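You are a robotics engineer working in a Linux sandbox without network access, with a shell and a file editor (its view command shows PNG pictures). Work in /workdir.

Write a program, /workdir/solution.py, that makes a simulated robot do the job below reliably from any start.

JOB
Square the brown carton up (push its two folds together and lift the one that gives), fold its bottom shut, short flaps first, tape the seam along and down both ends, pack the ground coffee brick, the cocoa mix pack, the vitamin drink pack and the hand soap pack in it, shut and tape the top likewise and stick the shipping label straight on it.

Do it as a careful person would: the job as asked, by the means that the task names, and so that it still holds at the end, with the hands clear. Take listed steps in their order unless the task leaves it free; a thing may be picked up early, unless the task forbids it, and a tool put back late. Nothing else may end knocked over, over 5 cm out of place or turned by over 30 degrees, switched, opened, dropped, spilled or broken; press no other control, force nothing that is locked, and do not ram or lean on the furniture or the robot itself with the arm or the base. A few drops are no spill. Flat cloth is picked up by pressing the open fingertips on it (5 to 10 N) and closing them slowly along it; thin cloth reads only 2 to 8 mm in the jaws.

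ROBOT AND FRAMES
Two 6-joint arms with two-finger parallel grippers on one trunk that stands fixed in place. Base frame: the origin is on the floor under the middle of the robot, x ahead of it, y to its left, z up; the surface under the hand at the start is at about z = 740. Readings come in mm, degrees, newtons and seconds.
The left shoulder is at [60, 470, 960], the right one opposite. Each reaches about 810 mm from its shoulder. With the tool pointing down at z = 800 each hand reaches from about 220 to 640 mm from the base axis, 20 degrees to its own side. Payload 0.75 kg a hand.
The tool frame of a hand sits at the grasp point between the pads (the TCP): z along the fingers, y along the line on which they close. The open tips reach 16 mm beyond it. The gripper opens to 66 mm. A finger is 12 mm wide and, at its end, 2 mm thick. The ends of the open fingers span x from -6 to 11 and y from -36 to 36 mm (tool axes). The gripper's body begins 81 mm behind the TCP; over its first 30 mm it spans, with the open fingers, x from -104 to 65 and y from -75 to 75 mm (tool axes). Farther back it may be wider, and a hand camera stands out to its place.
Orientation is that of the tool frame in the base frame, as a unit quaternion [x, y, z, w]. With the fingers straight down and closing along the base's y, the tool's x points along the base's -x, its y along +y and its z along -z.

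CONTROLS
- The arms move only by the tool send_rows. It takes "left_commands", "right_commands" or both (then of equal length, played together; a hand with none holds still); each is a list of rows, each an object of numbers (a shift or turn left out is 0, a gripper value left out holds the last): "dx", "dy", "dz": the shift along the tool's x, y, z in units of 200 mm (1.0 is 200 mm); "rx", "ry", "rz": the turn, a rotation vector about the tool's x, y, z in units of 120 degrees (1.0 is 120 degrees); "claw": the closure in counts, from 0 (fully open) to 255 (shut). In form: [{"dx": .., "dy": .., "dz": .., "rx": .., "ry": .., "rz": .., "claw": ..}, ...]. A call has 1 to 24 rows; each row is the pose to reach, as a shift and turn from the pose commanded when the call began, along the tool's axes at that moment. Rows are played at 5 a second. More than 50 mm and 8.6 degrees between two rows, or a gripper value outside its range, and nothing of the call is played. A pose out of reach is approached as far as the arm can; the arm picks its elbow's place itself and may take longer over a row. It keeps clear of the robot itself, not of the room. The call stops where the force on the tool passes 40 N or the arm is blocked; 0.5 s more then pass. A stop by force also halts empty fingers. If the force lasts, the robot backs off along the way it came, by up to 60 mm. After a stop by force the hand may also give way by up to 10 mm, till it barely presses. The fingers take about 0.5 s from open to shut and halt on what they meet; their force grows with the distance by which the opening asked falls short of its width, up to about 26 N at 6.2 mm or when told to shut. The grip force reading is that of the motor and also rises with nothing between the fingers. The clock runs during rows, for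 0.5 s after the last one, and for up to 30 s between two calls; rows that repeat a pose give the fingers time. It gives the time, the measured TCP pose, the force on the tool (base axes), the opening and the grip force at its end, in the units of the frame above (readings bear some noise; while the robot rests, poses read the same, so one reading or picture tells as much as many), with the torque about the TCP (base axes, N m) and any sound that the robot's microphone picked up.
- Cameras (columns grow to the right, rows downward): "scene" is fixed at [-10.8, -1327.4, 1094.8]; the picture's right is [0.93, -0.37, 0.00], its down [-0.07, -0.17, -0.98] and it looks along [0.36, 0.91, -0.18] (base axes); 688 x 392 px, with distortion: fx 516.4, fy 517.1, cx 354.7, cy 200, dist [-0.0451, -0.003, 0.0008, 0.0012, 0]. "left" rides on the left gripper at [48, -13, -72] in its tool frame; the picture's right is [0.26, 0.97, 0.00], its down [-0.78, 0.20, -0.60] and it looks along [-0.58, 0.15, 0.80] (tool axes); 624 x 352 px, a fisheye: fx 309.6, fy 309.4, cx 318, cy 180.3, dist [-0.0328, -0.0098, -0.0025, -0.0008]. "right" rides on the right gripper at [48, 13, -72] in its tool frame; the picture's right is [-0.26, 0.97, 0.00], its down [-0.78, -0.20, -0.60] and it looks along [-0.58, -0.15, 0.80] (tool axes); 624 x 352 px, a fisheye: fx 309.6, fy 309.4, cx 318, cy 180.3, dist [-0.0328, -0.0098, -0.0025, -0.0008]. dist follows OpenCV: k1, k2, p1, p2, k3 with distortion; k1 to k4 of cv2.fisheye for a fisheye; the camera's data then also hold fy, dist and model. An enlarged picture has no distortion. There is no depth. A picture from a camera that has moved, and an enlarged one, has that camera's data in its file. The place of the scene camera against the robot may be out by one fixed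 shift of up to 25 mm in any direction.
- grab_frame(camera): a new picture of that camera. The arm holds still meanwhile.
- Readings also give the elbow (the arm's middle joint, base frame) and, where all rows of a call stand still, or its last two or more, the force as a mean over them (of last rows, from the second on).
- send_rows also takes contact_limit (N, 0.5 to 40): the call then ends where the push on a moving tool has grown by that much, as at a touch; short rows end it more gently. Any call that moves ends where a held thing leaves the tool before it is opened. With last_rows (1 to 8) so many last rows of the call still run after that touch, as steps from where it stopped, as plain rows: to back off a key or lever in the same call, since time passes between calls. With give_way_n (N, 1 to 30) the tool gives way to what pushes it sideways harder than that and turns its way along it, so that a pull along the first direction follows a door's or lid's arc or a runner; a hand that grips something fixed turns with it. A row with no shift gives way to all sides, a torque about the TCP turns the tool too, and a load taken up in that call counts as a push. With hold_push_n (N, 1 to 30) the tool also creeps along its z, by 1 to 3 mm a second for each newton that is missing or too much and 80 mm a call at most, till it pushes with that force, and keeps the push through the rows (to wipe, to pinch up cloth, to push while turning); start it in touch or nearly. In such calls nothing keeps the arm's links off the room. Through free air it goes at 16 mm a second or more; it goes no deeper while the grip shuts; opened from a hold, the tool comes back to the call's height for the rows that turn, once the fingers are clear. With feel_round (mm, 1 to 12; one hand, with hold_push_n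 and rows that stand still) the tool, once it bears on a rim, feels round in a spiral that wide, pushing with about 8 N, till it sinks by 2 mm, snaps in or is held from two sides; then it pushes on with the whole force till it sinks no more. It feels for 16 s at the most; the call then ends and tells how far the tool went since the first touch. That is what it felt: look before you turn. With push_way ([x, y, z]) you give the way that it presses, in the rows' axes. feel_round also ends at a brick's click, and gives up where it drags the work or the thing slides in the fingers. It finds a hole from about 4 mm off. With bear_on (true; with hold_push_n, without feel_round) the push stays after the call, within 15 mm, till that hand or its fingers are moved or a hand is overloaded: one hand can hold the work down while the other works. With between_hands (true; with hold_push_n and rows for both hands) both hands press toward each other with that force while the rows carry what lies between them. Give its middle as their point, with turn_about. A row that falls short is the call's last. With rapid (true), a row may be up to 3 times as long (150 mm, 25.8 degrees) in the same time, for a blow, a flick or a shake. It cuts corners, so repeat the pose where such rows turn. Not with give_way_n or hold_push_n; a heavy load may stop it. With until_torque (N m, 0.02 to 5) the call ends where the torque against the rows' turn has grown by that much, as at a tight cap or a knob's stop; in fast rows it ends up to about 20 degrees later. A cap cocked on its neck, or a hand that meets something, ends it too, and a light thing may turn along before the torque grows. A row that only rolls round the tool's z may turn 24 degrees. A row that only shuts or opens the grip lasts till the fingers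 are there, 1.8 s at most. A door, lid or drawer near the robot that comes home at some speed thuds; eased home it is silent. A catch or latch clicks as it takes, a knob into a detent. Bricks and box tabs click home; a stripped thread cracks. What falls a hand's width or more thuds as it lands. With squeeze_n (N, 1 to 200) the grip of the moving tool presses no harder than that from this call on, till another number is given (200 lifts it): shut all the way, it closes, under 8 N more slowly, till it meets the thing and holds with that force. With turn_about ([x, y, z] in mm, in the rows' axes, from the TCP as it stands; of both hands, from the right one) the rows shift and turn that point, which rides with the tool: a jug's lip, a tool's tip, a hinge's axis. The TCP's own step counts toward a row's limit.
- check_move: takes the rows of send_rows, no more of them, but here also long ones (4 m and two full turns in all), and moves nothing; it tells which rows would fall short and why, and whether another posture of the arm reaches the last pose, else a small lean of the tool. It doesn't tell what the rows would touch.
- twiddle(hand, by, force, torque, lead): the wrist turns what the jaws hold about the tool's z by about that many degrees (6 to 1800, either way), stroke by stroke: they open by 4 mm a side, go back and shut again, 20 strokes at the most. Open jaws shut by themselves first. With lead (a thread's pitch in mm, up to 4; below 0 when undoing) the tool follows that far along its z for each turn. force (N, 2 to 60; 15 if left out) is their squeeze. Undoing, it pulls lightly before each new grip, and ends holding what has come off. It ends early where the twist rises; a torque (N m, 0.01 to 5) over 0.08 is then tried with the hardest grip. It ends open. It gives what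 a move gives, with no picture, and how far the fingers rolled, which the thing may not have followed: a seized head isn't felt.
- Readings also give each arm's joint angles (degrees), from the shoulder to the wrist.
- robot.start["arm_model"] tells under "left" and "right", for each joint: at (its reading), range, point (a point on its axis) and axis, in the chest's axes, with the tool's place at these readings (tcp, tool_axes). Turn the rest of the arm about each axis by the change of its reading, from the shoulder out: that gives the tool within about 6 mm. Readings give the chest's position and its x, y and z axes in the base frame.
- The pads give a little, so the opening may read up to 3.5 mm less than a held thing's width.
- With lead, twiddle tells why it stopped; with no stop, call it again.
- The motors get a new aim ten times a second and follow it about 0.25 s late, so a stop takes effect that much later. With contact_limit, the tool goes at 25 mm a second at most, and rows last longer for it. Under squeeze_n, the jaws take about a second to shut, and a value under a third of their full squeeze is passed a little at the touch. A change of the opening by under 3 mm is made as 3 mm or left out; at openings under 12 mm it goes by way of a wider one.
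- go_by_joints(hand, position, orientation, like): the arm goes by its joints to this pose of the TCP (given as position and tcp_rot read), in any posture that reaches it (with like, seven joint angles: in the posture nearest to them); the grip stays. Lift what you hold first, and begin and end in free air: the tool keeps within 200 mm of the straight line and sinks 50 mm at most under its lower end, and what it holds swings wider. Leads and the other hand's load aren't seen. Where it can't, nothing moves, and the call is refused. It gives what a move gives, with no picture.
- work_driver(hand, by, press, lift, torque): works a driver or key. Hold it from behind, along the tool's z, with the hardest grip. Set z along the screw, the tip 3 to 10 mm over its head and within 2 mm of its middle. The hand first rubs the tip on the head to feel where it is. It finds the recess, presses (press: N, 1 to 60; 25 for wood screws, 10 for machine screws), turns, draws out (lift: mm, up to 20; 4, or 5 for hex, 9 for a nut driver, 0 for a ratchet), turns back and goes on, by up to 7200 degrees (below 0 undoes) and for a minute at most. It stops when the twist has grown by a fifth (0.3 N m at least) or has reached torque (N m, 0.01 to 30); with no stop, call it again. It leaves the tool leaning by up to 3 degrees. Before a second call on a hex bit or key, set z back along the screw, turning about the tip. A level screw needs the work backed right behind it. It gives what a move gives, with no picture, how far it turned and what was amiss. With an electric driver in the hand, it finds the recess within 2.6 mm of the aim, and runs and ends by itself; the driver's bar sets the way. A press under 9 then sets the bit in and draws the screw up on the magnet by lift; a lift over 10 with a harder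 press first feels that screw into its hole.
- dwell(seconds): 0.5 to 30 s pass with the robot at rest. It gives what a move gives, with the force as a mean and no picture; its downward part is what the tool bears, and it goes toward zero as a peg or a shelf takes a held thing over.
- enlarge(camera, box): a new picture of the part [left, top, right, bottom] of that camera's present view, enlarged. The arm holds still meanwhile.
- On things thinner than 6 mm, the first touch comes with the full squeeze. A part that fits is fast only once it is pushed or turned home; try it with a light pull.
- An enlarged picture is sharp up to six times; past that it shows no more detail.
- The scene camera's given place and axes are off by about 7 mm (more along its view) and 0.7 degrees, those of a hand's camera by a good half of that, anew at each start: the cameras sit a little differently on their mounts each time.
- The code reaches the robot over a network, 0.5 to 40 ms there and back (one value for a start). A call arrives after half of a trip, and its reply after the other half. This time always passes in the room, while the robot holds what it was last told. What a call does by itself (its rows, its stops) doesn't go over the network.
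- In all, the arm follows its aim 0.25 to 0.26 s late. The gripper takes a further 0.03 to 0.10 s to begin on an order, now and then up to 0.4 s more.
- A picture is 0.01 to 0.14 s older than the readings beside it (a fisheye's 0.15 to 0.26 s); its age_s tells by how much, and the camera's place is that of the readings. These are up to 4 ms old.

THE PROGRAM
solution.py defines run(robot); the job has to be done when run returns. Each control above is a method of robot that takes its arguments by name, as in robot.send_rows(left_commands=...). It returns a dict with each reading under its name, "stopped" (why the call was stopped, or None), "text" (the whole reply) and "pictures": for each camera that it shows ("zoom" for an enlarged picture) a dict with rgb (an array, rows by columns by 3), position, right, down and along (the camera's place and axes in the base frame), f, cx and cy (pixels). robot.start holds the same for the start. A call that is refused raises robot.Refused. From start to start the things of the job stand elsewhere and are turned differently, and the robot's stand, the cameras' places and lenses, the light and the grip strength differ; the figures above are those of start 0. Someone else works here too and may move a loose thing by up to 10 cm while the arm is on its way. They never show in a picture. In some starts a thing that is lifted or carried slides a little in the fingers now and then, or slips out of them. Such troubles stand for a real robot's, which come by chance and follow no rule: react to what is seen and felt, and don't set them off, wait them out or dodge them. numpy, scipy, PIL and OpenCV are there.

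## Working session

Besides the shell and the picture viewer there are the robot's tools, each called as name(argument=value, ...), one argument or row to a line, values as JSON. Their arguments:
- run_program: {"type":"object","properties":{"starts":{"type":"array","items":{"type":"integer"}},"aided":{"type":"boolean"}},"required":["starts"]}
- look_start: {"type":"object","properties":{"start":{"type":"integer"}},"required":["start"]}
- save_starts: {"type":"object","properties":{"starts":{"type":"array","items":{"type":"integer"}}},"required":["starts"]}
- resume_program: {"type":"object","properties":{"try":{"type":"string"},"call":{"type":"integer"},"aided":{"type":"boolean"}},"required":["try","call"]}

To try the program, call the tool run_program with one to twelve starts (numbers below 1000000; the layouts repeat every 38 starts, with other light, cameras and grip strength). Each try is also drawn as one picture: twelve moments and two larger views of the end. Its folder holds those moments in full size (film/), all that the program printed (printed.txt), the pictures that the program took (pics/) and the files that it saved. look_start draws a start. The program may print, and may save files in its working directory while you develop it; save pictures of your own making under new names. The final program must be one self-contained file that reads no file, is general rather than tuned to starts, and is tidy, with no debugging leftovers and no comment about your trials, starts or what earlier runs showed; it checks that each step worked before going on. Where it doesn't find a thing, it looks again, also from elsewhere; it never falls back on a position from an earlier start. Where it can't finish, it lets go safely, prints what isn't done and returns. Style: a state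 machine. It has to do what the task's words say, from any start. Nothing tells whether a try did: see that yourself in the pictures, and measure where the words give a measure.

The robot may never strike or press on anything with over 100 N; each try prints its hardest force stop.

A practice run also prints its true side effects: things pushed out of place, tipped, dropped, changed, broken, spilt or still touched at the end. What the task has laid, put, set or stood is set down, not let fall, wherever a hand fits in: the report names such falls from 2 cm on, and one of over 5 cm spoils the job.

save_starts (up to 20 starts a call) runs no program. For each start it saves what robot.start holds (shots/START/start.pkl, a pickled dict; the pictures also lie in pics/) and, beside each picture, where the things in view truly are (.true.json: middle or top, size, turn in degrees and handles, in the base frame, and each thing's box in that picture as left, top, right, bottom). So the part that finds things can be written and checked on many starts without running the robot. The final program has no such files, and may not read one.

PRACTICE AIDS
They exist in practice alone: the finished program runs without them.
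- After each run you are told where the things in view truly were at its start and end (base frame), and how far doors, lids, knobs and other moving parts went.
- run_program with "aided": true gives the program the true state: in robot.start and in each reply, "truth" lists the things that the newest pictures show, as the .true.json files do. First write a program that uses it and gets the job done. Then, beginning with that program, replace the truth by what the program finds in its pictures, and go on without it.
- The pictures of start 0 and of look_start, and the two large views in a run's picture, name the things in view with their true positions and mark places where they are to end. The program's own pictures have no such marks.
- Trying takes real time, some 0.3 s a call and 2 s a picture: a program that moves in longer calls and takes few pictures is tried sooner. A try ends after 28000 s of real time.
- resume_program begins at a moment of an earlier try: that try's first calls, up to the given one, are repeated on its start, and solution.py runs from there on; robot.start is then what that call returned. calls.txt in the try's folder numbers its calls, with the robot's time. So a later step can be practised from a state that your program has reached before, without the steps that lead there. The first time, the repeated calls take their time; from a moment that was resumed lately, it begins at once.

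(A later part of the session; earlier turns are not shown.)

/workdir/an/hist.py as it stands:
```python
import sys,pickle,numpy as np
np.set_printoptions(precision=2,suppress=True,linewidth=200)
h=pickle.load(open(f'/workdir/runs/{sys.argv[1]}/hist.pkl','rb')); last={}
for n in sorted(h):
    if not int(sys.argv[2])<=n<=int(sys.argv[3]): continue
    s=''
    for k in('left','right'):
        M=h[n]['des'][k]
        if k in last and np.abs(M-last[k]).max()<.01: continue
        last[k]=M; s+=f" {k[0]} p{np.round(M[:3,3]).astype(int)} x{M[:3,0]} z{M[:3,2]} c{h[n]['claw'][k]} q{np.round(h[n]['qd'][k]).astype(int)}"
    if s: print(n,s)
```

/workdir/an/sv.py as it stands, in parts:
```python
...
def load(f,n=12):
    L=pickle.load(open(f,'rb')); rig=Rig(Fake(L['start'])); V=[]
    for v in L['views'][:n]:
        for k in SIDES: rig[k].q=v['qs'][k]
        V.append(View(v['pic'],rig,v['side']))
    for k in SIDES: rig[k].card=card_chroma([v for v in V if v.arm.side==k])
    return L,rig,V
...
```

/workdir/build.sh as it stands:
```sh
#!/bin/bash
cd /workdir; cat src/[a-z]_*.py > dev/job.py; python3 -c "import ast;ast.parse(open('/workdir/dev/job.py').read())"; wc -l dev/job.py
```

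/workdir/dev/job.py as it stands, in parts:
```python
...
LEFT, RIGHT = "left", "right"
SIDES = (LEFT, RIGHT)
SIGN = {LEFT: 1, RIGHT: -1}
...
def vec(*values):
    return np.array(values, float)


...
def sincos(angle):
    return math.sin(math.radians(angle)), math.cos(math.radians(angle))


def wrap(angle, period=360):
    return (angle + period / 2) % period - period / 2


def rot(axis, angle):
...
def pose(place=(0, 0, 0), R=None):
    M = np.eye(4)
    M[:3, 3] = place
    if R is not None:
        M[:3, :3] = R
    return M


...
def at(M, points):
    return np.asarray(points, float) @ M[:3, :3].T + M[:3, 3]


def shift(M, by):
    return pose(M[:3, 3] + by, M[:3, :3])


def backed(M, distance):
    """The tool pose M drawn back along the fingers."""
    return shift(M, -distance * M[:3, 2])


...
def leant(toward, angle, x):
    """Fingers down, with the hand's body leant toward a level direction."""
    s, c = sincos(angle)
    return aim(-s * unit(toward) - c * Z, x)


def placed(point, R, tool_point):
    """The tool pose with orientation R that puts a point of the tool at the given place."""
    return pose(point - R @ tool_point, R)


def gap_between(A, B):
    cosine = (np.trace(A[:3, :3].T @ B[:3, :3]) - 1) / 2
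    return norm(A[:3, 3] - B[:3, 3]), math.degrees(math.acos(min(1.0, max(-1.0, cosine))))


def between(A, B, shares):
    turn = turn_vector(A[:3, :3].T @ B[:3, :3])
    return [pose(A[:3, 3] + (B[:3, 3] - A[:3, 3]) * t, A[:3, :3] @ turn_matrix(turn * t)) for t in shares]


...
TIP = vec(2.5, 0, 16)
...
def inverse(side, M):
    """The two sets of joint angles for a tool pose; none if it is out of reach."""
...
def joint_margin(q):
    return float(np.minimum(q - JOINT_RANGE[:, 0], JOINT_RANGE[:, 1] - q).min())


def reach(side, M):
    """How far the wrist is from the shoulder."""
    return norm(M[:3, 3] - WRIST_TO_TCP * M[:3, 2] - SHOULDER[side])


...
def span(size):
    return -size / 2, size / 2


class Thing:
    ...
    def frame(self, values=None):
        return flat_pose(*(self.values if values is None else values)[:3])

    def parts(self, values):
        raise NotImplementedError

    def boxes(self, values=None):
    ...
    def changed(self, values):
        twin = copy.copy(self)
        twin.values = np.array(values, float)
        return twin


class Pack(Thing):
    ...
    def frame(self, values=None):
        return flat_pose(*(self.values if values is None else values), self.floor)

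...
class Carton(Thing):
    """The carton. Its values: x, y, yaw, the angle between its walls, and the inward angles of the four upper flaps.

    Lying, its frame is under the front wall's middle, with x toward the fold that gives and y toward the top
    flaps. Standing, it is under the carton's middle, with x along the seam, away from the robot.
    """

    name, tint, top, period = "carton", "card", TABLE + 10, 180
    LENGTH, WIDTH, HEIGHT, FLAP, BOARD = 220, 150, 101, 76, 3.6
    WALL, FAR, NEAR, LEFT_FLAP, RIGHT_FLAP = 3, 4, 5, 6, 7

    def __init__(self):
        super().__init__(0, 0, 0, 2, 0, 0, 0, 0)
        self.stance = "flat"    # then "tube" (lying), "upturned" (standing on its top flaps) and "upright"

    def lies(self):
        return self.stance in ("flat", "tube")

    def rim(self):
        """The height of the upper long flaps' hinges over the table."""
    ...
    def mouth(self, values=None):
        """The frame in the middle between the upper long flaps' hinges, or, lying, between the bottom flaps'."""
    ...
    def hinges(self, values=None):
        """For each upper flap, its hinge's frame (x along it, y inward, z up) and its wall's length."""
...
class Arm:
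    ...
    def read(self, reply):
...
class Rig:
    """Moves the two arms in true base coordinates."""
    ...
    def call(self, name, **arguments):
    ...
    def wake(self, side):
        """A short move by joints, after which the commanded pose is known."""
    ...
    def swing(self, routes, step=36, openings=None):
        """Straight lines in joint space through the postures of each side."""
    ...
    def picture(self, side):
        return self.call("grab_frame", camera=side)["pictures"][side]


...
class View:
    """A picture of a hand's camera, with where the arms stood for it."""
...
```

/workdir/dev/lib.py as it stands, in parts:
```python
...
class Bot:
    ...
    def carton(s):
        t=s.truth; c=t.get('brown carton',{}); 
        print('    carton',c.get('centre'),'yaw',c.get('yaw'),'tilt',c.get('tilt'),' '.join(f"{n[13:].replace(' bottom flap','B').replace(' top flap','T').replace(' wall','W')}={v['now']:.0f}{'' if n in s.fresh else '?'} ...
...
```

View /workdir/pics/lay.png

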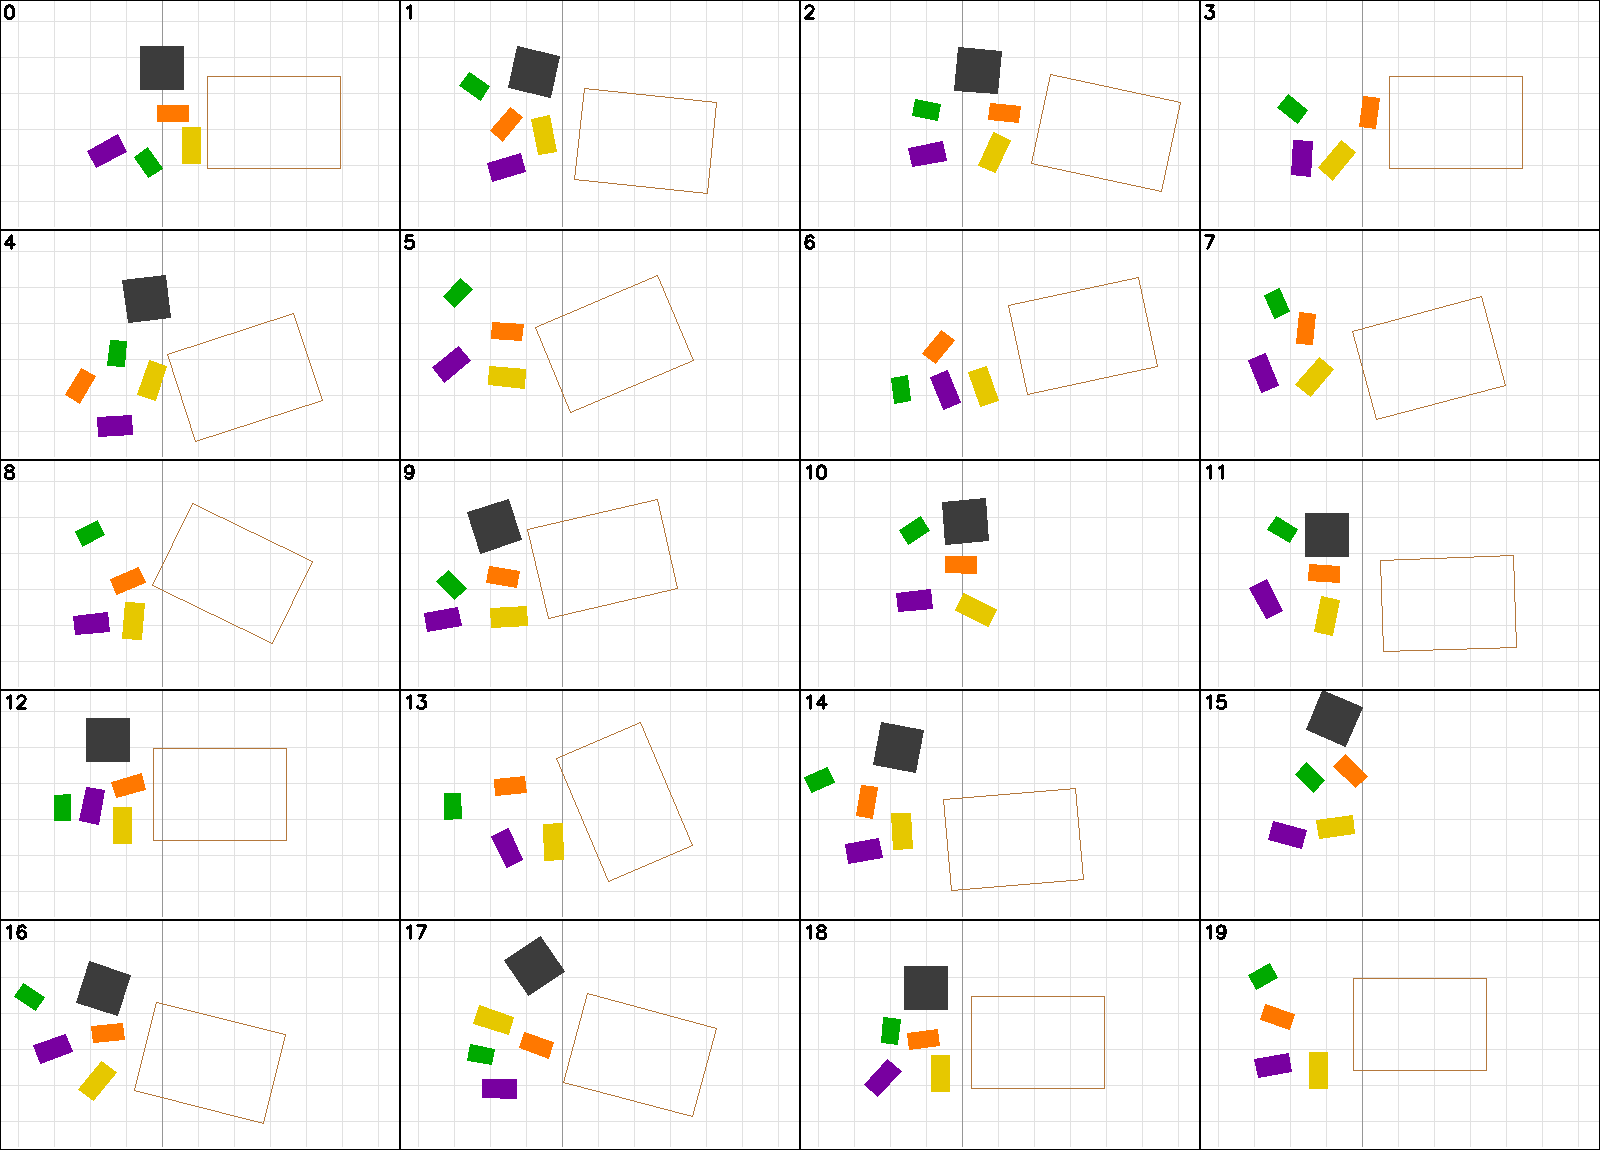

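View /workdir/pics/tab.png

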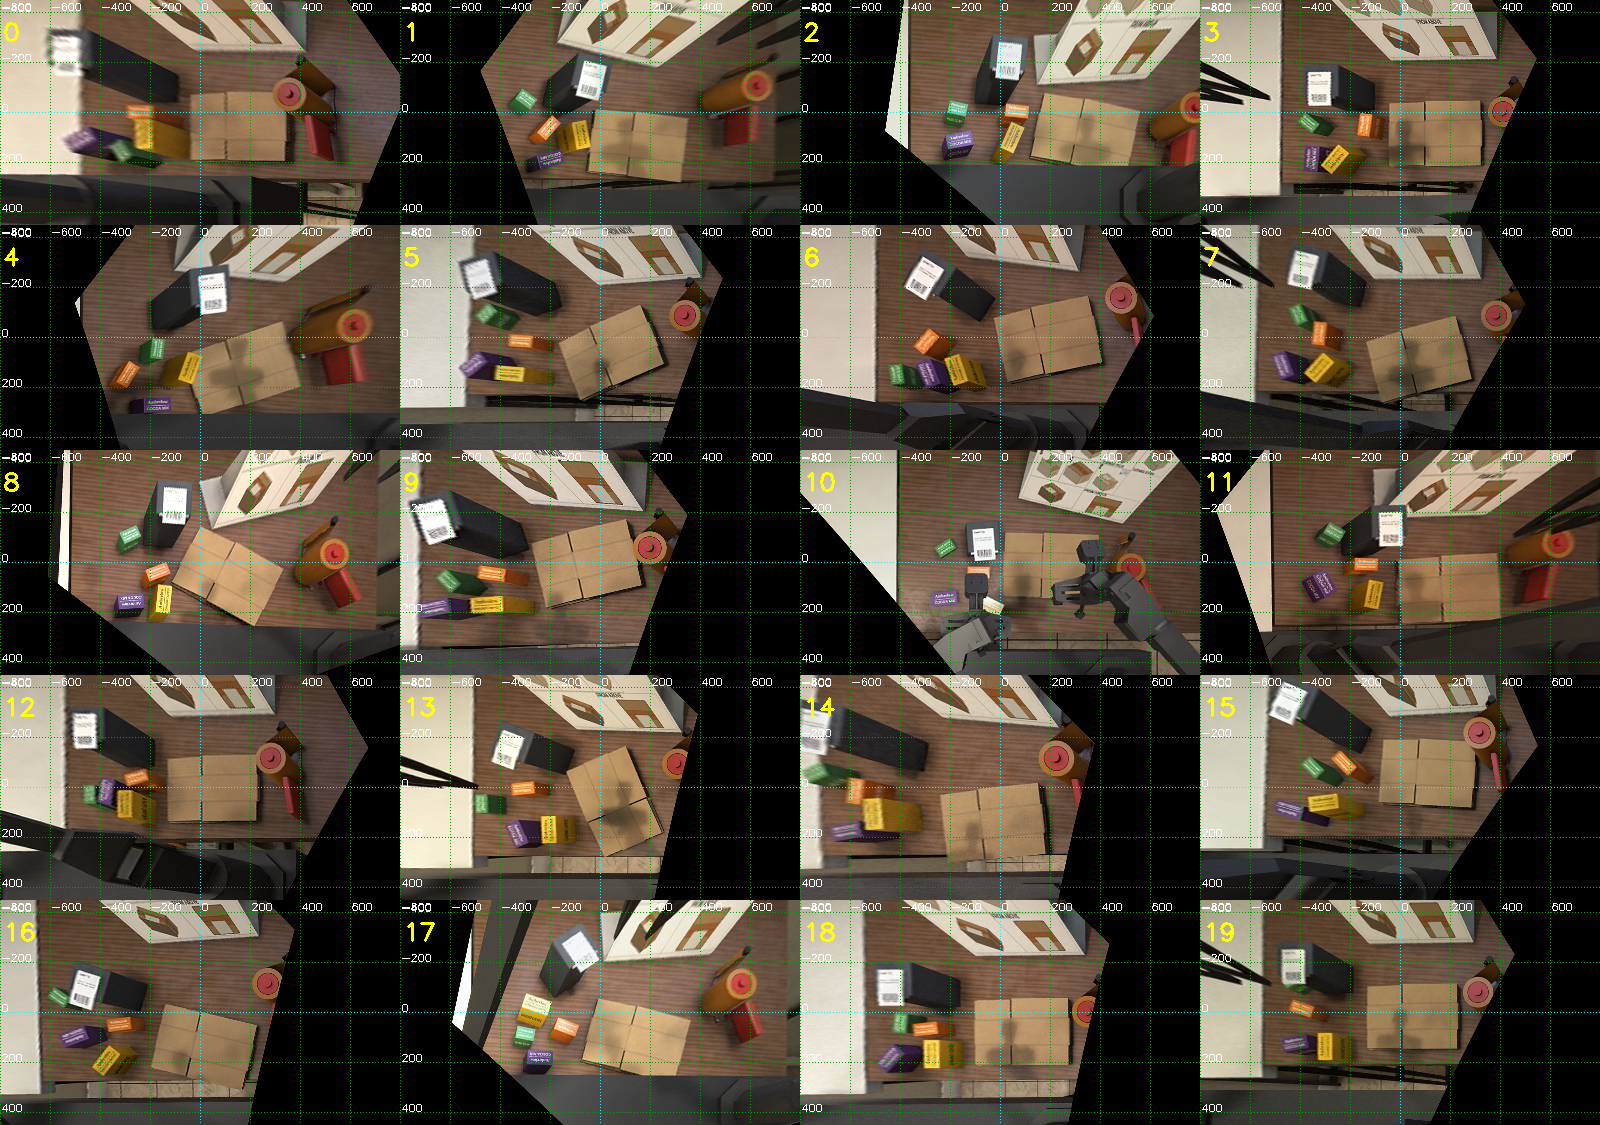

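```bash
cd /workdir; ./build.sh; time python3 an/tips2.py 2>&1 | cut -c1-250; cat an/gun1.py
```

```text
971 dev/job.py
start0 [0.53, 0.86, 0.8, 0.75, 0.67, 0.76] [0.  0.  0.2] [-24.6 -36.8 -22. ] [-1.7  0.2 -0. ] [-0.6 -1.   0.9] [-2.  -0.3  0.2] [-0.7 -0.3  0.4] [-1.3 -1.1  0.7]
start13 [0.67, 0.9, 0.44, 0.75, 0.62, 0.66] [0.  0.  0.5] [0.9 6.3 1.6] [-3.3  1.7 -0.3] [-2.2 -0.7  0.6] [-3.   0.1 -0.1] [-2.   0.4 -0.3] [-3.8  0.9  0.2]
start15 [0.67, 0.87, 0.77, 0.82, 0.64, 0.73] [ 0.   0.  -0.2] [0.3 5.2 1.5] [-1.5 -0.8  0.3] [-0.7 -0.2 -0.4] [0.4 0.9 0. ] [-0.  -0.3 -0.6] [ 0.8 -0.1  0.1]
start17 [0.64, 0.83, 0.78, 0.73, 0.72, 0.88] [0.  0.  0.4] [-2.   7.2  2.6] [-2.2 -0.4  0.2] [-0.3  0.4 -0.4] [-1.6 -0.4  0.3] [-0.6 -0.6  0.2] [-0.2  0.2  0.1]
start3 [0.61, 0.87, 0.83, 0.69, 0.72, 0.82] [0. 0. 0.] [-12.1 -16.2  -9.3] [-0.1 -0.2 -0.1] [-0.4  0.3 -0.3] [-0.3  0.7  0.1] [ 0.4 -0.2 -0.5] [0.6 0.8 0.1]
start5 [0.65, 0.79, 0.84, 0.75, 0.6, 0.79] [ 0.   0.  -0.6] [-3.3  2.6  0.7] [ 1.4 -2.5 -0.3] [ 1.6 -0.3 -0.3] [3.  0.6 0.1] [ 1.9 -1.2 -1.1] [ 3.3 -1.  -0. ]
start6 [0.58, 0.88, 0.8, 0.77, 0.73, 0.73] [ 0.   0.  -0.4] [-31.9 -38.5 -23.4] [ 1.6 -1.6 -0.6] [ 2.4  0.1 -0.4] [ 2.7  0.7 -0.8] [ 3.7  0.4 -0.7] [ 3.4  1.7 -0.7]
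start9 [0.6, 0.83, 0.84, 0.76, 0.74, 0.7] [ 0.   0.  -0.5] [-1.3  3.8  0.8] [ 0.5 -0.8  0. ] [ 0.6  0.3 -0.2] [ 1.9  1.6 -1.3] [ 1.4  0.  -0.2] [ 1.4  1.6 -0.4]
left [  8.3 -33.5  16.    7.9  33.1  16. ]
[[ 0.4  0.   0.5 -0.7]
 [-2.6 -0.8 -1.5 -0.1]
 [ 1.9 -0.1  0.2  0.3]
 [ 0.2 -0.4  0.9 -0.2]
 [ 0.6 -0.9  0.2 -0.3]
 [-1.1 -0.8 -0.2  0.5]
 [-1.1  1.5 -1.1  0.8]
 [ 1.6  1.3  0.9 -0.3]]
right [  7.4 -33.8  16.    7.8  32.8  16. ]
[[-2.1 -3.8 -3.4 -4.2]
 [ 1.  -1.9  0.6 -1.5]
 [-1.6 -0.1 -1.6 -0.7]
 [-0.6  0.2 -0.5 -0.6]
 [-1.2  0.7  1.3  1.4]
 [ 2.1  0.2  1.3  0.6]
 [-1.1  1.5 -1.1  0.4]
 [ 3.5  3.5  3.4  4.8]]
from sv import *
class G2(Gun):
    def __init__(s,v): s.values=np.r_[v,38,25,-295,-167,23,45,16,-103,58.5]
    def doubt(s): return np.r_[.1,.1,.03,3,5,8,8,5,5,5,5,5]
    def parts(s,v):
        M=s.frame(v[:3]); roll=M@pose((v[10],v[11],0))
        return [part(roll,span(2*v[3]),span(2*v[3]),(v[4]-2,v[4]),'disc','red'),part(M,v[5:7],v[7:9],span(2*v[9]),'solid','red'),part(roll,span(80),span(80),(-29,20))]
ims=[]
for n in (5,9,13,15,17,0,6,3):
    f=f'/workdir/runs/057_start{n}/log.pkl'; L,rig,V=load(f,16); vals,err=pickle.load(open(f.replace('log.pkl','fit.pkl'),'rb'))
    for k in SIDES: rig[k].errors=err[k]
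    c=Carton(); c.values=vals[0]; g=Gun(); Tg=c.frame()@inv(flat_pose(*truth(L,c)))@flat_pose(*truth(L,g)); g=G2(vec(*Tg[:2,3],yaw_of(Tg)))
    V=[v for v in V if v.arm.side==RIGHT]; s=fit(V,[g],(10,6,4,3,3)); print(n,s[g],g.values[:3]-vec(*Tg[:2,3],yaw_of(Tg)),g.values[3:])
    if n in(5,9,13): 
        best=sorted(V,key=lambda v:-len(Outline(v,g,[]).pixels))[:3]; ims+=[overlay(v,[g]) for v in best]
sheet(ims,3)
real	2m12.157s
user	2m10.854s
sys	0m11.727s
```

```bash
cd /workdir; for r in 046 048 049 050; do echo == $r; cut -c1-170 runs/${r}_start18/out.txt | grep -v "carton \[" | tail -22; done; python3 an/hist.py 050_start18 117 219 | cut -c1-210 | awk 'NR%2==1'
```

```text
== 046
[128] roller [ 526.5 -129.3  869.2] des [ 528.4 -127.7  872. ] F [-6.8 -2.6 -5.7] w 21.8 gun err c [-0.7  1.9  0.6] h [-0.7 -2.2  1. ] 
[128] roller [ 525.6 -121.6  870.3] des [ 527.6 -120.   873.1] F [-6.8 -2.6 -5.7] w 21.8 gun err c [ 0.   0.  -0.1] h [-0.  -0.   0.1] 
[130] roller [ 514.2 -130.2  859.6] des [ 518.5 -126.5  872. ] F [ 8.   2.2 -3.7] w 21.8 gun err c [-0.3 -0.3  0.1] h [-0.2  0.6  1.1] 
[132] roller [ 496.5 -126.9  861.9] des [ 506.6 -125.1  872. ] F [12.5  1.1 -3.1] w 22.6 gun err c [2.4 0.  0.4] h [-3.8  1.4 -0.9] 
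[240.0, -399.1, 1197.0]
right joints allow a turn about the tool's z of: [250.0, -90.0]
chest position: [-0.3, 0.0, 959.9]
chest axes: [[1.0, 0.0, 0.0001], [0.0, 1.0, -0.0001], [-0.0001, 0.0001, 1.0]]
   ! 134 ['heard: rip']
[135] roller [ 494.5 -126.3  888.5] des [ 506.6 -125.1  897. ] F [ 3.3 -1.1 -7. ] w 22.6 gun err c [ 3.1 -0.5  0.9] h [-4.3 -0.3 -0.4] 
   ! 136 ['heard: rip']
[137] roller [ 495.  -125.6  907.7] des [ 506.6 -125.1  917. ] F [ 2.5 -0.5 -7.4] w 22.6 gun err c [ 2.3 -0.9  0.8] h [-5.2  0.3 -0.6] 
[141] roller [ 480.  -140.9  907.6] des [ 463.9 -119.9  929. ] F [13.9  1.4 -3.3] w 23.7 gun err c [5.1 0.  2.8] h [-7.7  0.  -2.6] 
[144] roller [ 424.7 -123.3  924.3] des [ 424.2 -115.1  929. ] F [5.9 1.8 4.3] w 24.4 gun err c [5.9 0.6 5.4] h [-8.8  3.8 -2.8] 
146  l[ 321 -104  922] F[-2  4 20] w66 r[ 416  -92 1098] F[6 2 4] w24 | [395.0, -35.0, 866.0] 173.0 90 bB=90 bT=2 fB=90 fT=-2? lB=90 lT=-0? lW=87? rB=90 rT=-0
== 048
   ! 158 ['heard: snap']
[159] roller [ 491.7 -115.7  950.7] des [ 495.1 -111.6  952. ] F [-4.7 -2.3 -6.5] w 21.8 gun err c [-5.4 -1.7 -5.5] h [ 8.9 -1.4  1.6] 
   ! 160 ['heard: rip']
[161] roller [ 491.7 -111.8  933.8] des [ 495.1 -111.6  934. ] F [ 4.   1.  13.7] w 21.8 gun err c [-6.4 -2.3 -6.7] h [9.8 0.8 1.7] 
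[164] roller [ 481.9 -113.2  934.4] des [ 485.2 -110.4  934. ] F [5.1 1.8 5.8] w 21.8 gun err c [-6.2 -2.8 -6.2] h [9.4 0.8 2. ] 
   ! 165 ['heard: rip']
[166] roller [ 467.4 -112.   934. ] des [ 470.3 -108.6  934. ] F [5.3 1.9 5.3] w 21.8 gun err c [-5.5 -3.2 -5.8] h [9.2 0.3 2.5] 
   ! 167 ['heard: rip']
[168] roller [ 442.1 -109.6  933.7] des [ 445.5 -105.6  934. ] F [5.  2.5 4.7] w 21.8 gun err c [-5.  -3.2 -5.5] h [ 9.7 -0.2  1.9] 
   ! 169 ['heard: rip']
[170] roller [ 413.1 -106.8  933.4] des [ 415.7 -101.9  934. ] F [4.6 1.9 5. ] w 21.8 gun err c [-5.5 -3.  -5.2] h [9.5 0.2 2.4] 
== 049
[ 41.4  -8.5 109.2  57.2  37.7 -86.9]
   ! 179 ['heard: rip, rip']
[180] roller [ 316.9 -106.   929.2] des [ 325.2 -100.8  934. ] F [3.4 3.1 0.1] w 21.8 gun err c [-0.6  1.3  0.6] h [-0.5  0.7  1.1] 
[ 55.9 -17.3 121.2  41.4  19.4 -77. ]
   ! 181 ['heard: rip']
[182] roller [ 285.  -100.2  929. ] des [295.4 -97.2 934. ] F [ 1.7  2.7 -2.3] w 21.8 gun err c [ 1.2 -0.   1.3] h [0.2 0.4 1.3] 
[ 74.6 -20.7 130.4 -76.8  15.8  38.2]
   ! 183 ['heard: rip']
[184] roller [272.8 -99.4 929.6] des [277.6 -95.  934. ] F [ 1.6 -0.2  2.5] w 21.8 gun err c [ 0.9 -0.5  0.1] h [-0.2 -0.4  0.4] 
[ 85.6 -18.6 133.5 -94.4  28.9  52.1]
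[187] roller [261.4 -99.5 922.5] des [264.7 -93.5 929. ] F [-0.2  0.7 -1.7] w 21.8 gun err c [ 1.2 -0.7  0.8] h [ 0.5 -0.1  0.8] 
[189] roller [ 271.9 -100.1  929.8] des [261.7 -93.1 919. ] F [-0.2 -0.2 -0.7] w 21.8 gun err c [ 1.1 -0.2  0.4] h [ 0.4 -0.5  0.1] 
[191] roller [277.  -96.  928.7] des [261.7 -93.1 902. ] F [-1.7  0.4  6.1] w 21.8 gun err c [ 0.8 -0.9 -0. ] h [ 0.1  0.4 -0.3] 
[193] roller [280.  -95.9 914.4] des [261.7 -93.1 882. ] F [-1.8  1.4  6.1] w 22.9 gun err c [-0.4 -0.9  4.9] h [-2.4  0.9 -5.1] 
   ! 194 ['heard: rip']
[195] roller [281.  -94.7 896.1] des [261.7 -93.1 862. ] F [-0.4  2.1  7.6] w 25.2 gun err c [-1.7 -0.9 10.7] h [-5.2  5.7 -8.9] 
[  92.2   -7.8  141.7 -120.8   45.    73.2]
[198] roller [282.6 -91.5 898.2] des [261.7 -93.1 862. ] F [-1.5  0.6  2.6] w 25.2 gun err c [-0.2 -1.  10.5] h [-6.7  6.3 -9. ] 
   ! 199 ['heard: rip']
[200] roller [288.  -92.  900.4] des [261.7 -93.1 862. ] F [-1.1  1.1  3.9] w 25.2 gun err c [ 0.7 -1.6 11.4] h [-7.3  7.  -7.4] 
[202] roller [292.8 -91.4 904.2] des [261.7 -93.1 862. ] F [-1.4  0.5  3.8] w 25.2 gun err c [ 2.1 -1.8 10.3] h [-8.2  7.4 -7.6] 
204  l[411 -62 920] F[ 1 -1 18] w0 r[ 206  -61 1057] F[-1  0  4] w25 | [395.0, -37.0, 866.0] 173.0 90 bB=90 bT=2? fB=90 fT=-3 lB=90 lT=-0? lW=88 rB=90 rT=-0?
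== 050
186 (-116, 13, 36) [-127.5   -6.4   -0.5] F [ 0.3  1.6 -2. ] w 21.8 err [ 0.3  0.1 -0.5] bias [ 6.5  3.4 11. ] [ 89 -18 135 -96  33  57]
188 (-130, 8, 35) [-126.8   -0.5    3.4] F [ 1.1  0.4 -1.7] w 21.8 err [ 0.9  0.2 -0.1] bias [ 4.4  4.  11. ] [ 91 -16 135 -99  36  58]
190 (-130, -6, 34) [-127.5    1.3   -5.5] F [ 0.8  0.4 -2. ] w 21.8 err [ 1.4 -0.3 -0.5] bias [ 2.5  3.4 10.6] [  92  -14  137 -105   38   63]
   ! 191 ['heard: rip']
192 (-125, -8, 34) [-119.8    0.4   -4.8] F [-5.8  1.4 -1.6] w 22.6 err [ 0.3 -0.7 -2.4] bias [2.5 3.1 8.4] [  92  -14  137 -107   38   64]
   ! 193 ['heard: rip']
194 (-125, -20, 34) [-117.8   -1.4  -17.9] F [-3.4  1.8 -1.1] w 22.6 err [-0.5 -1.1 -3.1] bias [2.6 4.1 6.9] [  92  -12  138 -110   40   68]
   ! 195 ['heard: rip']
196 (-125, -35, 34) [-117.9    0.6  -34.5] F [-3.3  1.3 -2. ] w 22.6 err [-0.  -1.2 -2.2] bias [2.6 3.7 6.6] [  92   -9  140 -116   42   75]
198 (-125, -50, 34) [-118.2   -0.5  -48.9] F [-3.5  1.4 -0.8] w 22.6 err [ 0.  -1.2 -3.1] bias [2.6 4.  5.8] [  92   -7  141 -120   43   80]
200 (-125, -65, 34) [-118.1    0.3  -63.8] F [-3.9  2.  -1.3] w 22.6 err [ 0.3 -0.7 -2.8] bias [2.6 3.8 5. ] [  92   -4  142 -123   46   85]
203 (-125, -65, 42) [-116.9    1.6  -64.3] F [-3.4  0.9 -7.2] w 22.6 err [-0.4 -0.2 -2.7] bias [2.4 2.7 4.5] [  85   -9  141 -126   34   88]
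205 (-125, -65, 50) [-121.4    4.3  -61.3] F [-7.8  1.1 -3.6] w 22.6 err [-1.5 -0.9 -2.4] bias [ 2.1 -0.3  1.9] [  78  -13  139 -130   21   95]
207 (-125, -65, 58) [-127.7    5.   -58.6] F [-10.8   2.1  -1. ] w 22.9 err [-3.9 -1.5 -2.5] bias [ 1.7 -3.8 -2.5] [  70  -16  136 -156   11  124]
210 (-135, -60, 50) [-134.8   -8.5  -73.4] F [ 0.9  0.1 -2.1] w 22.6 err [-1.2 -0.6 -2.9] bias [2.2 2.2 6.8] [  80  -14  141 -125   23   93]
212 (-150, -60, 50) [-148.1    0.2  -60.7] F [ 1.2 -3.5 -4.9] w 22.6 err [-1.   0.2 -2.3] bias [0.9 2.2 7.3] [  84  -14  138 -114   25   83]
214 (-170, -60, 50) [-170.3   -0.6  -62.5] F [ 0.6 -4.2 -4.1] w 22.6 err [-1.3 -0.2 -2.6] bias [1.1 2.6 9. ] [  89  -13  138 -107   29   79]
   ! 215 ['heard: snap']
217 left off l[428  67 982] F[ 4 -4  0] w0 r[ 126 -112 1117] F[ 0  1 -6] w23 | [396.0, -35.0, 866.0] 173.0 90 bB=90 bT=2? fB=90 fT=-1 lB=90 lT=-0? lW=88 rB=90 rT=-0?
219  l[426  68 982] F[ 5 -3  0] w0 r[ 126 -112 1117] F[ 0  1 -6] w23 | [396.0, -35.0, 866.0] 173.0 90 bB=90 bT=2? fB=90 fT=-1 lB=90 lT=-0? lW=88 rB=90 rT=-0?
117  l p[317 -97 933] x[-0.7   0.36 -0.62] z[ 0.55 -0.28 -0.79] c0 q[ 73  39  63 -31  54  62] r p[ 407 -240 1045] x[0.09 0.7  0.71] z[ 0.09  0.7  -0.71] c255 q[ 13   0 104  50  69  94]
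119  r p[ 403 -550  759] x[0.85 0.15 0.5 ] z[ 0.49  0.09 -0.87] c90 q[-22  22 137 114  20  41]
122  r p[ 510 -375 1024] x[-0.93  0.13 -0.33] z[ 0.33  0.65 -0.68] c255 q[ -6   9  96  52  68 -24]
124  r p[ 548 -120 1056] x[ 0.01 -0.51 -0.86] z[ 0.15  0.85 -0.5 ] c255 q[ 20  30  64  62  65 -84]
131  r p[ 527 -117 1055] x[ 0.01 -0.54 -0.84] z[ 0.16  0.83 -0.53] c255 q[ 21  26  70  59  62 -83]
136  r p[ 527 -117 1100] x[ 0.01 -0.54 -0.84] z[ 0.16  0.83 -0.53] c255 q[ 21  25  62  55  67 -76]
140  r p[ 462 -110 1113] x[ 0.11 -0.55 -0.83] z[ 0.22  0.82 -0.52] c255 q[ 27  11  82  55  56 -82]
150  r p[ 400 -102 1112] x[ 0.15 -0.56 -0.81] z[ 0.25  0.82 -0.52] c255 q[ 33   1  95  54  48 -83]
154  r p[ 377  -99 1112] x[ 0.15 -0.56 -0.81] z[ 0.25  0.82 -0.52] c255 q[ 35  -3  99  53  46 -81]
160  r p[ 461  -99 1114] x[ 0.11 -0.54 -0.84] z[ 0.21  0.83 -0.51] c255 q[ 28  12  81  56  56 -82]
165  r p[ 436  -96 1114] x[ 0.11 -0.54 -0.84] z[ 0.21  0.83 -0.51] c255 q[ 30   8  86  56  53 -82]
169  r p[ 381  -90 1114] x[ 0.11 -0.54 -0.84] z[ 0.21  0.83 -0.51] c255 q[ 35   0  96  55  48 -80]
173  l p[420  17 979] x[-0.09 -0.76  0.64] z[-0.08 -0.64 -0.77] c255 q[ 40  29  72  41  59 111]
175  l p[412 -51 932] x[-0.09 -0.76  0.64] z[-0.08 -0.64 -0.77] c255 q[ 46  41  61  39  55 116]
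179  r p[ 259  -83 1106] x[ 0.41 -0.53 -0.74] z[ 0.35  0.84 -0.41] c255 q[ 56 -18 120  42  19 -78]
183  r p[ 158  -71 1072] x[ 0.63 -0.56 -0.54] z[ 0.47  0.83 -0.3 ] c255 q[ 86 -20 133 -94  29  50]
187  r p[ 128  -69 1056] x[ 0.66 -0.56 -0.5 ] z[ 0.49  0.83 -0.28] c255 q[  92  -17  134 -100   36   57]
191  r p[ 131  -69 1038] x[ 0.67 -0.56 -0.49] z[ 0.49  0.82 -0.28] c255 q[  92  -15  137 -106   38   64]
195  r p[ 131  -69 1011] x[ 0.67 -0.56 -0.49] z[ 0.49  0.82 -0.28] c255 q[  92  -10  140 -115   41   75]
199  r p[131 -69 981] x[ 0.67 -0.56 -0.49] z[ 0.49  0.82 -0.28] c255 q[  92   -5  142 -123   45   85]
204  r p[ 171  -74 1013] x[ 0.5  -0.54 -0.67] z[ 0.4   0.84 -0.37] c255 q[  78  -14  139 -129   22   95]
209  r p[ 161  -73 1018] x[ 0.5  -0.54 -0.67] z[ 0.4   0.84 -0.37] c255 q[  80  -15  140 -125   23   92]
213  r p[ 126  -69 1018] x[ 0.5  -0.54 -0.67] z[ 0.4   0.84 -0.37] c255 q[  89  -15  138 -106   29   77]
216  l p[ 427   78 1002] x[-0.09 -0.76  0.64] z[-0.08 -0.64 -0.77] c255 q[ 34  22  79  42  63 105]
```

```bash
cd /workdir; python3 - <<'E'
import re
p='src/b_things.py'; s=open(p).read()
s=s.replace('''    def parts(self, values):
        parts, board = [], span(self.BOARD)
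''','''    def flap(self, flap, angle=None):
        """An upper flap's frame, at its present or at another angle: x along its hinge, z toward its edge."""
        return self.hinges()[flap][0] @ pose(R=rot(X, -(self.values[flap] if angle is None else angle)))

    def moved(self, spot, stance=None, wall=None, flaps=None):
        """The carton as it would be at another spot (x, y, yaw) or in another shape."""
        twin = self.changed(np.r_[spot, self.values[self.WALL] if wall is None else wall,
                                  self.values[self.FAR:] if flaps is None else flaps])
        twin.stance = stance or self.stance
        return twin

    def parts(self, values):
        parts, board = [], span(self.BOARD)
''')
s=s.replace("    WALL, FAR, NEAR, LEFT_FLAP, RIGHT_FLAP = 3, 4, 5, 6, 7\n","    WALL, FAR, NEAR, LEFT_FLAP, RIGHT_FLAP = 3, 4, 5, 6, 7\n    LONG_FLAP = {LEFT: LEFT_FLAP, RIGHT: RIGHT_FLAP}\n")
open(p,'w').write(s)
E
cat > src/e_ways.py <<'E'


# ---------------------------------------------------------------------------------------------
# The poses of the hands for each piece of work
# ---------------------------------------------------------------------------------------------

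END = vec(0, 0, 16)     # the end of the shut fingers, in the tool's frame


def long_flap_pinch(carton, side, angle=None):
    """The hand pinches its long flap, which stands at this angle."""
    flap = Carton.LONG_FLAP[side]
    angle = carton.values[flap] if angle is None else angle
    R = leant(X, 20, X) if side == LEFT else leant(X, 5, -X)
    return pose(at(carton.flap(flap, angle), 58 * Z), carton.flap(flap, min(angle, -14))[:3, :3] @ R)


def short_flap_pinch(carton, flap, angle):
    left = X if flap == Carton.FAR else -X
    return carton.flap(flap, angle) @ pose(18 * left + 60 * Z, leant(-left, 16, -left))


def short_flap_press(carton, flap, angle, lean, opening):
    """The outer finger's pad lies on a short flap. Returns the pose and that fingertip in the tool's frame."""
    left = X if flap == Carton.FAR else -X
    fingertip = END + opening / 2 * Y * (-1 if flap == Carton.FAR else 1)
    place = at(carton.flap(flap, angle), 16 * left + 44 * Z)
    return placed(place, short_flap_pinch(carton, flap, lean)[:3, :3], fingertip), fingertip


def short_flaps_hold(carton):
    """The open left hand comes down on both short flaps: a fingertip on the far one, a finger's back on the near."""
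    R = rot(X, -15) @ leant(-X, 30, -Y)
    fingertip = END + 34 * Y * np.sign(R[0, 1])
    return [carton.mouth() @ placed(vec(a, 36, z), R, fingertip) for a, z in ((58, 110), (58, 45), (54, 15), (47, -2))]


def long_flap_push(carton, side, angle):
    """The shut fingers push a long flap from outside."""
    R, along = (rot(Y, -15) @ leant(Y, 40, -Y), 45) if side == LEFT else (leant(-Y, 45, Y), 35)
    return placed(at(carton.flap(Carton.LONG_FLAP[side], angle), (along, -5, 58)), carton.mouth()[:3, :3] @ R, END)


def seam_span(carton, height):
    """The open left hand has a fingertip on each long flap."""
    return carton.mouth() @ placed(vec(-62, 0, height), rot(Z, -20) @ leant(-X, 38, -X), END)


def side_hold(carton, height):
    """The left hand presses on its long flap, out of the tape gun's way."""
    return carton.mouth() @ placed(vec(20, 52, height), leant(Y, 40, -Y), END)


GUN_GRIP = pose((-182, 34, -10), leant(-X, 30, X))


def gun_at(carton, along, height, tilt):
    """The gun's pose with its roller on the seam's line and its handle raised by tilt from the near side."""
    return carton.mouth() @ pose((along, 0, height), rot(Y, tilt) @ rot(X, 90))


def wall_clamp(side, pitch, gap, rolled):
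    """An open hand's fingertips at a long wall, in a frame in the carton's middle. The housing is down till rolled."""
    outward = SIGN[side] * Y
    R = leant(outward, 90 - pitch, -Z if rolled else Z)
    return placed(outward * (Carton.WIDTH / 2 + Carton.BOARD + gap + 8.5 * sincos(pitch)[0]), R, TIP)
E
./build.sh
cat > an/spots.py <<'E'
import sys; sys.path.insert(0,'/workdir/dev')
from job import *
np.set_printoptions(precision=0,suppress=True,linewidth=200)
def dense(W):
    P=[W[0]]
    for A,B in zip(W,W[1:]):
        l,t=gap_between(A,B); n=max(1,int(np.ceil(max(l/20,t/8)))); P+=between(A,B,np.arange(1,n+1)/n)
    return P
def rate(side,W):
    P=dense(W); r=max(reach(side,M) for M in P); S=[inverse(side,M) for M in P]
    if any(not s for s in S): return r,-99,0
    best=(-999,0)
    for q in S[0]:
        m=joint_margin(q); st=0
        for s in S[1:]:
            n=min([q+wrap(x-q) for x in s],key=lambda x:np.abs(x-q).sum()); st=max(st,np.abs(n-q).max()); q=n; m=min(m,joint_margin(q))
        best=max(best,(m,st))
    return r,*best
def ways(c):
    K=Carton; out={}
    out['Lpinch']=(LEFT,[backed(long_flap_pinch(c,LEFT,0),45)]+[long_flap_pinch(c,LEFT,a) for a in(0,-14,-40,-80)])
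    out['Rpinch']=(RIGHT,[backed(long_flap_pinch(c,RIGHT,0),45)]+[long_flap_pinch(c,RIGHT,a) for a in(0,-14,-40,-80)])
    for n,f in(('far',K.FAR),('near',K.NEAR)):
        out[n]=(RIGHT,[backed(short_flap_pinch(c,f,8),42)]+[short_flap_pinch(c,f,a) for a in(8,25,57)]+[short_flap_press(c,f,a,l,64)[0] for a,l in((59,57),(92,25),(122,5))]+[shift(short_flap_press(c,f,90,5,64)[0],105*Z)])
    out['hold']=(LEFT,short_flaps_hold(c))
    out['Rpush']=(RIGHT,[long_flap_push(c,RIGHT,a) for a in(-36,0,45,90)]); out['Lpush']=(LEFT,[long_flap_push(c,LEFT,a) for a in(-36,0,45,90)])
    out['span']=(LEFT,[seam_span(c,z) for z in(60,3)]); out['side']=(LEFT,[side_hold(c,z) for z in(60,3)])
    out['gun']=(RIGHT,[gun_at(c,*a)@GUN_GRIP for a in((145,-50,85),(125,-50,85),(125,13,85),(100,13,78),(-20,13,70),(-116,13,38),(-130,8,35),(-125,-50,34),(-190,-50,40))])
    return out
if __name__=='__main__':
  for yaw in(-10,-25,-40,-55):
    for x,y in((340,-60),(340,-120),(390,-60),(390,-120),(390,-10)):
        res={}
        for st in('upturned','upright'):
            c=Carton().moved((x,y,yaw),st,90)
            for n,(k,W) in ways(c).items():
                r,m,s=rate(k,W); o=res.get(n,(0,999,0)); res[n]=(max(o[0],r),min(o[1],m),max(o[2],s))
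        print(yaw,x,y,' '.join(f"{n}:{r:.0f}"+(f'/m{m:.0f}' if m<12 else '')+(f'/s{s:.0f}' if s>25 else '') for n,(r,m,s) in res.items()))
E
python3 an/spots.py
```

```text
1049 dev/job.py
-10 340 -60 Lpinch:504/s32 Rpinch:463 far:546 near:524 hold:540 Rpush:387 Lpush:439 span:501 side:513 gun:513/s77
-10 340 -120 Lpinch:551/s38 Rpinch:431 far:509 near:487 hold:589 Rpush:356 Lpush:490 span:556 side:555 gun:489/s81
-10 390 -60 Lpinch:527 Rpinch:495 far:578 near:562 hold:562 Rpush:425 Lpush:466 span:513 side:547 gun:551/s54
-10 390 -120 Lpinch:574/s28 Rpinch:465 far:544 near:527 hold:609/m-99 Rpush:397 Lpush:514 span:567 side:587 gun:529/s46
-10 390 -10 Lpinch:492 Rpinch:524 far:610/m-99 near:594/m3 hold:524 Rpush:454 Lpush:430 span:470 side:517 gun:573/s38
-25 340 -60 Lpinch:514 Rpinch:446/s35 far:527 near:521 hold:540 Rpush:358 Lpush:460 span:469 side:557 gun:466/s45
-25 340 -120 Lpinch:561 Rpinch:412/s27 far:490 near:480 hold:588 Rpush:321 Lpush:505 span:522 side:598 gun:443/s82
-25 390 -60 Lpinch:542 Rpinch:475/s28 far:558 near:547 hold:564 Rpush:393 Lpush:492 span:485 side:592 gun:503/s38
-25 390 -120 Lpinch:586 Rpinch:443 far:524 near:507 hold:611/m-99 Rpush:359 Lpush:534 span:537 side:631/m-99 gun:482/s58
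-25 390 -10 Lpinch:508 Rpinch:506/s34 far:590 near:582 hold:528 Rpush:425 Lpush:460 span:444 side:563 gun:525
-40 340 -60 Lpinch:536 Rpinch:439/s27 far:522 near:525 hold:549 Rpush:343/m4/s53 Lpush:499 span:451 side:604 gun:557/s40
-40 340 -120 Lpinch:581/m12 Rpinch:401/m3/s76 far:482 near:483 hold:596 Rpush:300 Lpush:539 span:502 side:645/m-99 gun:500/s52
-40 390 -60 Lpinch:566/m9 Rpinch:465/m2/s90 far:549 near:550 hold:575 Rpush:374/m8/s35 Lpush:536 span:472 side:640/m-99 gun:548/s26
-40 390 -120 Lpinch:609/m-99 Rpinch:429/s52 far:511 near:509 hold:620/m-99 Rpush:335 Lpush:572 span:520 side:679/m-99 gun:490/s41
-40 390 -10 Lpinch:534 Rpinch:498/s32 far:584 near:586 hold:540 Rpush:409/m-2/s82 Lpush:510 span:433 side:610/m-99 gun:597/m9
-55 340 -60 Lpinch:585/m-1 Rpinch:442/m-4/s33 far:520 near:541 hold:565 Rpush:344 Lpush:561 span:450 side:652/m-99 gun:646/m-99
-55 340 -120 Lpinch:617/m-99 Rpinch:401/m-104/s41 far:479 near:493 hold:611/m-99 Rpush:298 Lpush:597 span:498 side:693/m-99 gun:587/s59
-55 390 -60 Lpinch:628/m-99 Rpinch:464/m-94/s48 far:546 near:561 hold:593 Rpush:370 Lpush:601 span:475 side:687/m-99 gun:642/m-99
-55 390 -120 Lpinch:658/m-99 Rpinch:426/m-99/s63 far:508 near:515 hold:637/m-99 Rpush:327 Lpush:634/m-99 span:521 side:727/m-99 gun:583/s47
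-55 390 -10 Lpinch:607/m-99 Rpinch:500/m-4/s39 far:582/m8 near:601 hold:559 Rpush:410 Lpush:577 span:439 side:656/m-99 gun:691/m-99
```

```bash
cd /workdir; cp dev/exp.py dev/exp_survey.py; cat > src/f_job.py <<'E'


# ---------------------------------------------------------------------------------------------
# The job
# ---------------------------------------------------------------------------------------------

# Joint angles (left, right) from which the hands' cameras look over the table, with well varied wrists.
SURVEY = (((14, 10, 110, 46, 37, 152), (49, 36, 64, 8, 73, 136)),
          ((52, 35, 67, -8, 71, 103), (-11, 9, 111, 36, 55, 132)),
          ((43, 41, 59, 29, 96, -8), (-38, 27, 99, 50, 107, 11)),
          ((2, -16, 147, 71, 57, -27), (42, 7, 109, 37, 50, 17)),
          ((74, 34, 81, -67, 93, -102), (47, 19, 104, -58, 92, -82)),
          ((65, 17, 97, -53, 23, -106), (37, -33, 160, -86, 37, -17)),
          ((17, 37, 65, 64, 102, 57), (36, 30, 73, 37, 82, 0)),
          ((15, 5, 85, 0, 85, 15), (-8, 0, 85, 0, 80, -8)))


class Job:
    def __init__(self, robot):
        self.rig = Rig(robot)

    def look(self, *sides):
        self.rig.call("dwell", seconds=0.5)
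        return [View(self.rig.picture(side), self.rig, side) for side in sides]

    def survey(self):
        for side in SIDES:
            self.rig.wake(side)
        views = []
        for postures in SURVEY:
            self.rig.swing({side: [vec(*q)] for side, q in zip(SIDES, postures)})
            views += self.look(*SIDES)

    def run(self):
        self.survey()
E
./build.sh; cat > dev/exp.py <<'E'
"""Practice harness round job.Job: checkpoints, logs of the views, comparison with the truth."""
import pickle, time, os, glob, importlib
import job
from job import *
np.set_printoptions(precision=1,suppress=True,linewidth=190)
class Spy:
    def __init__(s,robot,n=0,truth=None):
        s.robot=robot; s.n=n; s.start=robot.start; s.Refused=robot.Refused; s.truth=truth or {}; s.fresh=set(); s.clock=robot.start.get('clock',0); s.note(robot.start)
    def note(s,r):
        if 'truth' in r:
            for t in r['truth']: s.truth[t['name']]=t
            s.fresh={t['name'] for t in r['truth']}
        s.clock=r.get('clock',s.clock)
    def __getattr__(s,name):
        def f(**kw):
            s.n+=1; r=getattr(s.robot,name)(**kw); s.note(r)
            for l in r['text'].split('\n'):
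                if l.startswith(('stopped','heard')) or 'out of reach' in l or 'itself' in l: print(f'   ! {s.n} {l[:130]}')
            return r
        return f
def snapshot(j):
    spy=j.rig.robot; j.rig.robot=None; b=pickle.dumps((j,spy.truth)); j.rig.robot=spy; return b
def run(robot):
    import dev
    dev.run(robot)
E
cat > dev/dev.py <<'E'
from exp import *
import cfg
class Dev(Job):
    def look(s,*sides):
        spy=s.rig.robot; V=Job.look(s,*sides); n=spy.n-len(sides)
        meta=[dict(side=v.arm.side,n=n+1+i,f=v.focus[0],fy=v.focus[1],cx=v.middle[0],cy=v.middle[1],dist=v.distortion[-2::-1]) for i,v in enumerate(V)]
        os.makedirs('looks',exist_ok=True); pickle.dump((snapshot(s),meta),open(f'looks/{spy.n:04d}.pkl','wb')); return V
def run(robot):
    if cfg.RESUME:
        j,truth=pickle.load(open(glob.glob(f'/workdir/runs/{cfg.RESUME[0]}*/ck/{cfg.RESUME[1]:04d}*')[0],'rb')); j.rig.robot=Spy(robot,cfg.RESUME[1],truth)
    else: j=Dev(Spy(robot))
    j.run()
E
echo "RESUME=None" > dev/cfg.py
```

```text
1084 dev/job.py
```

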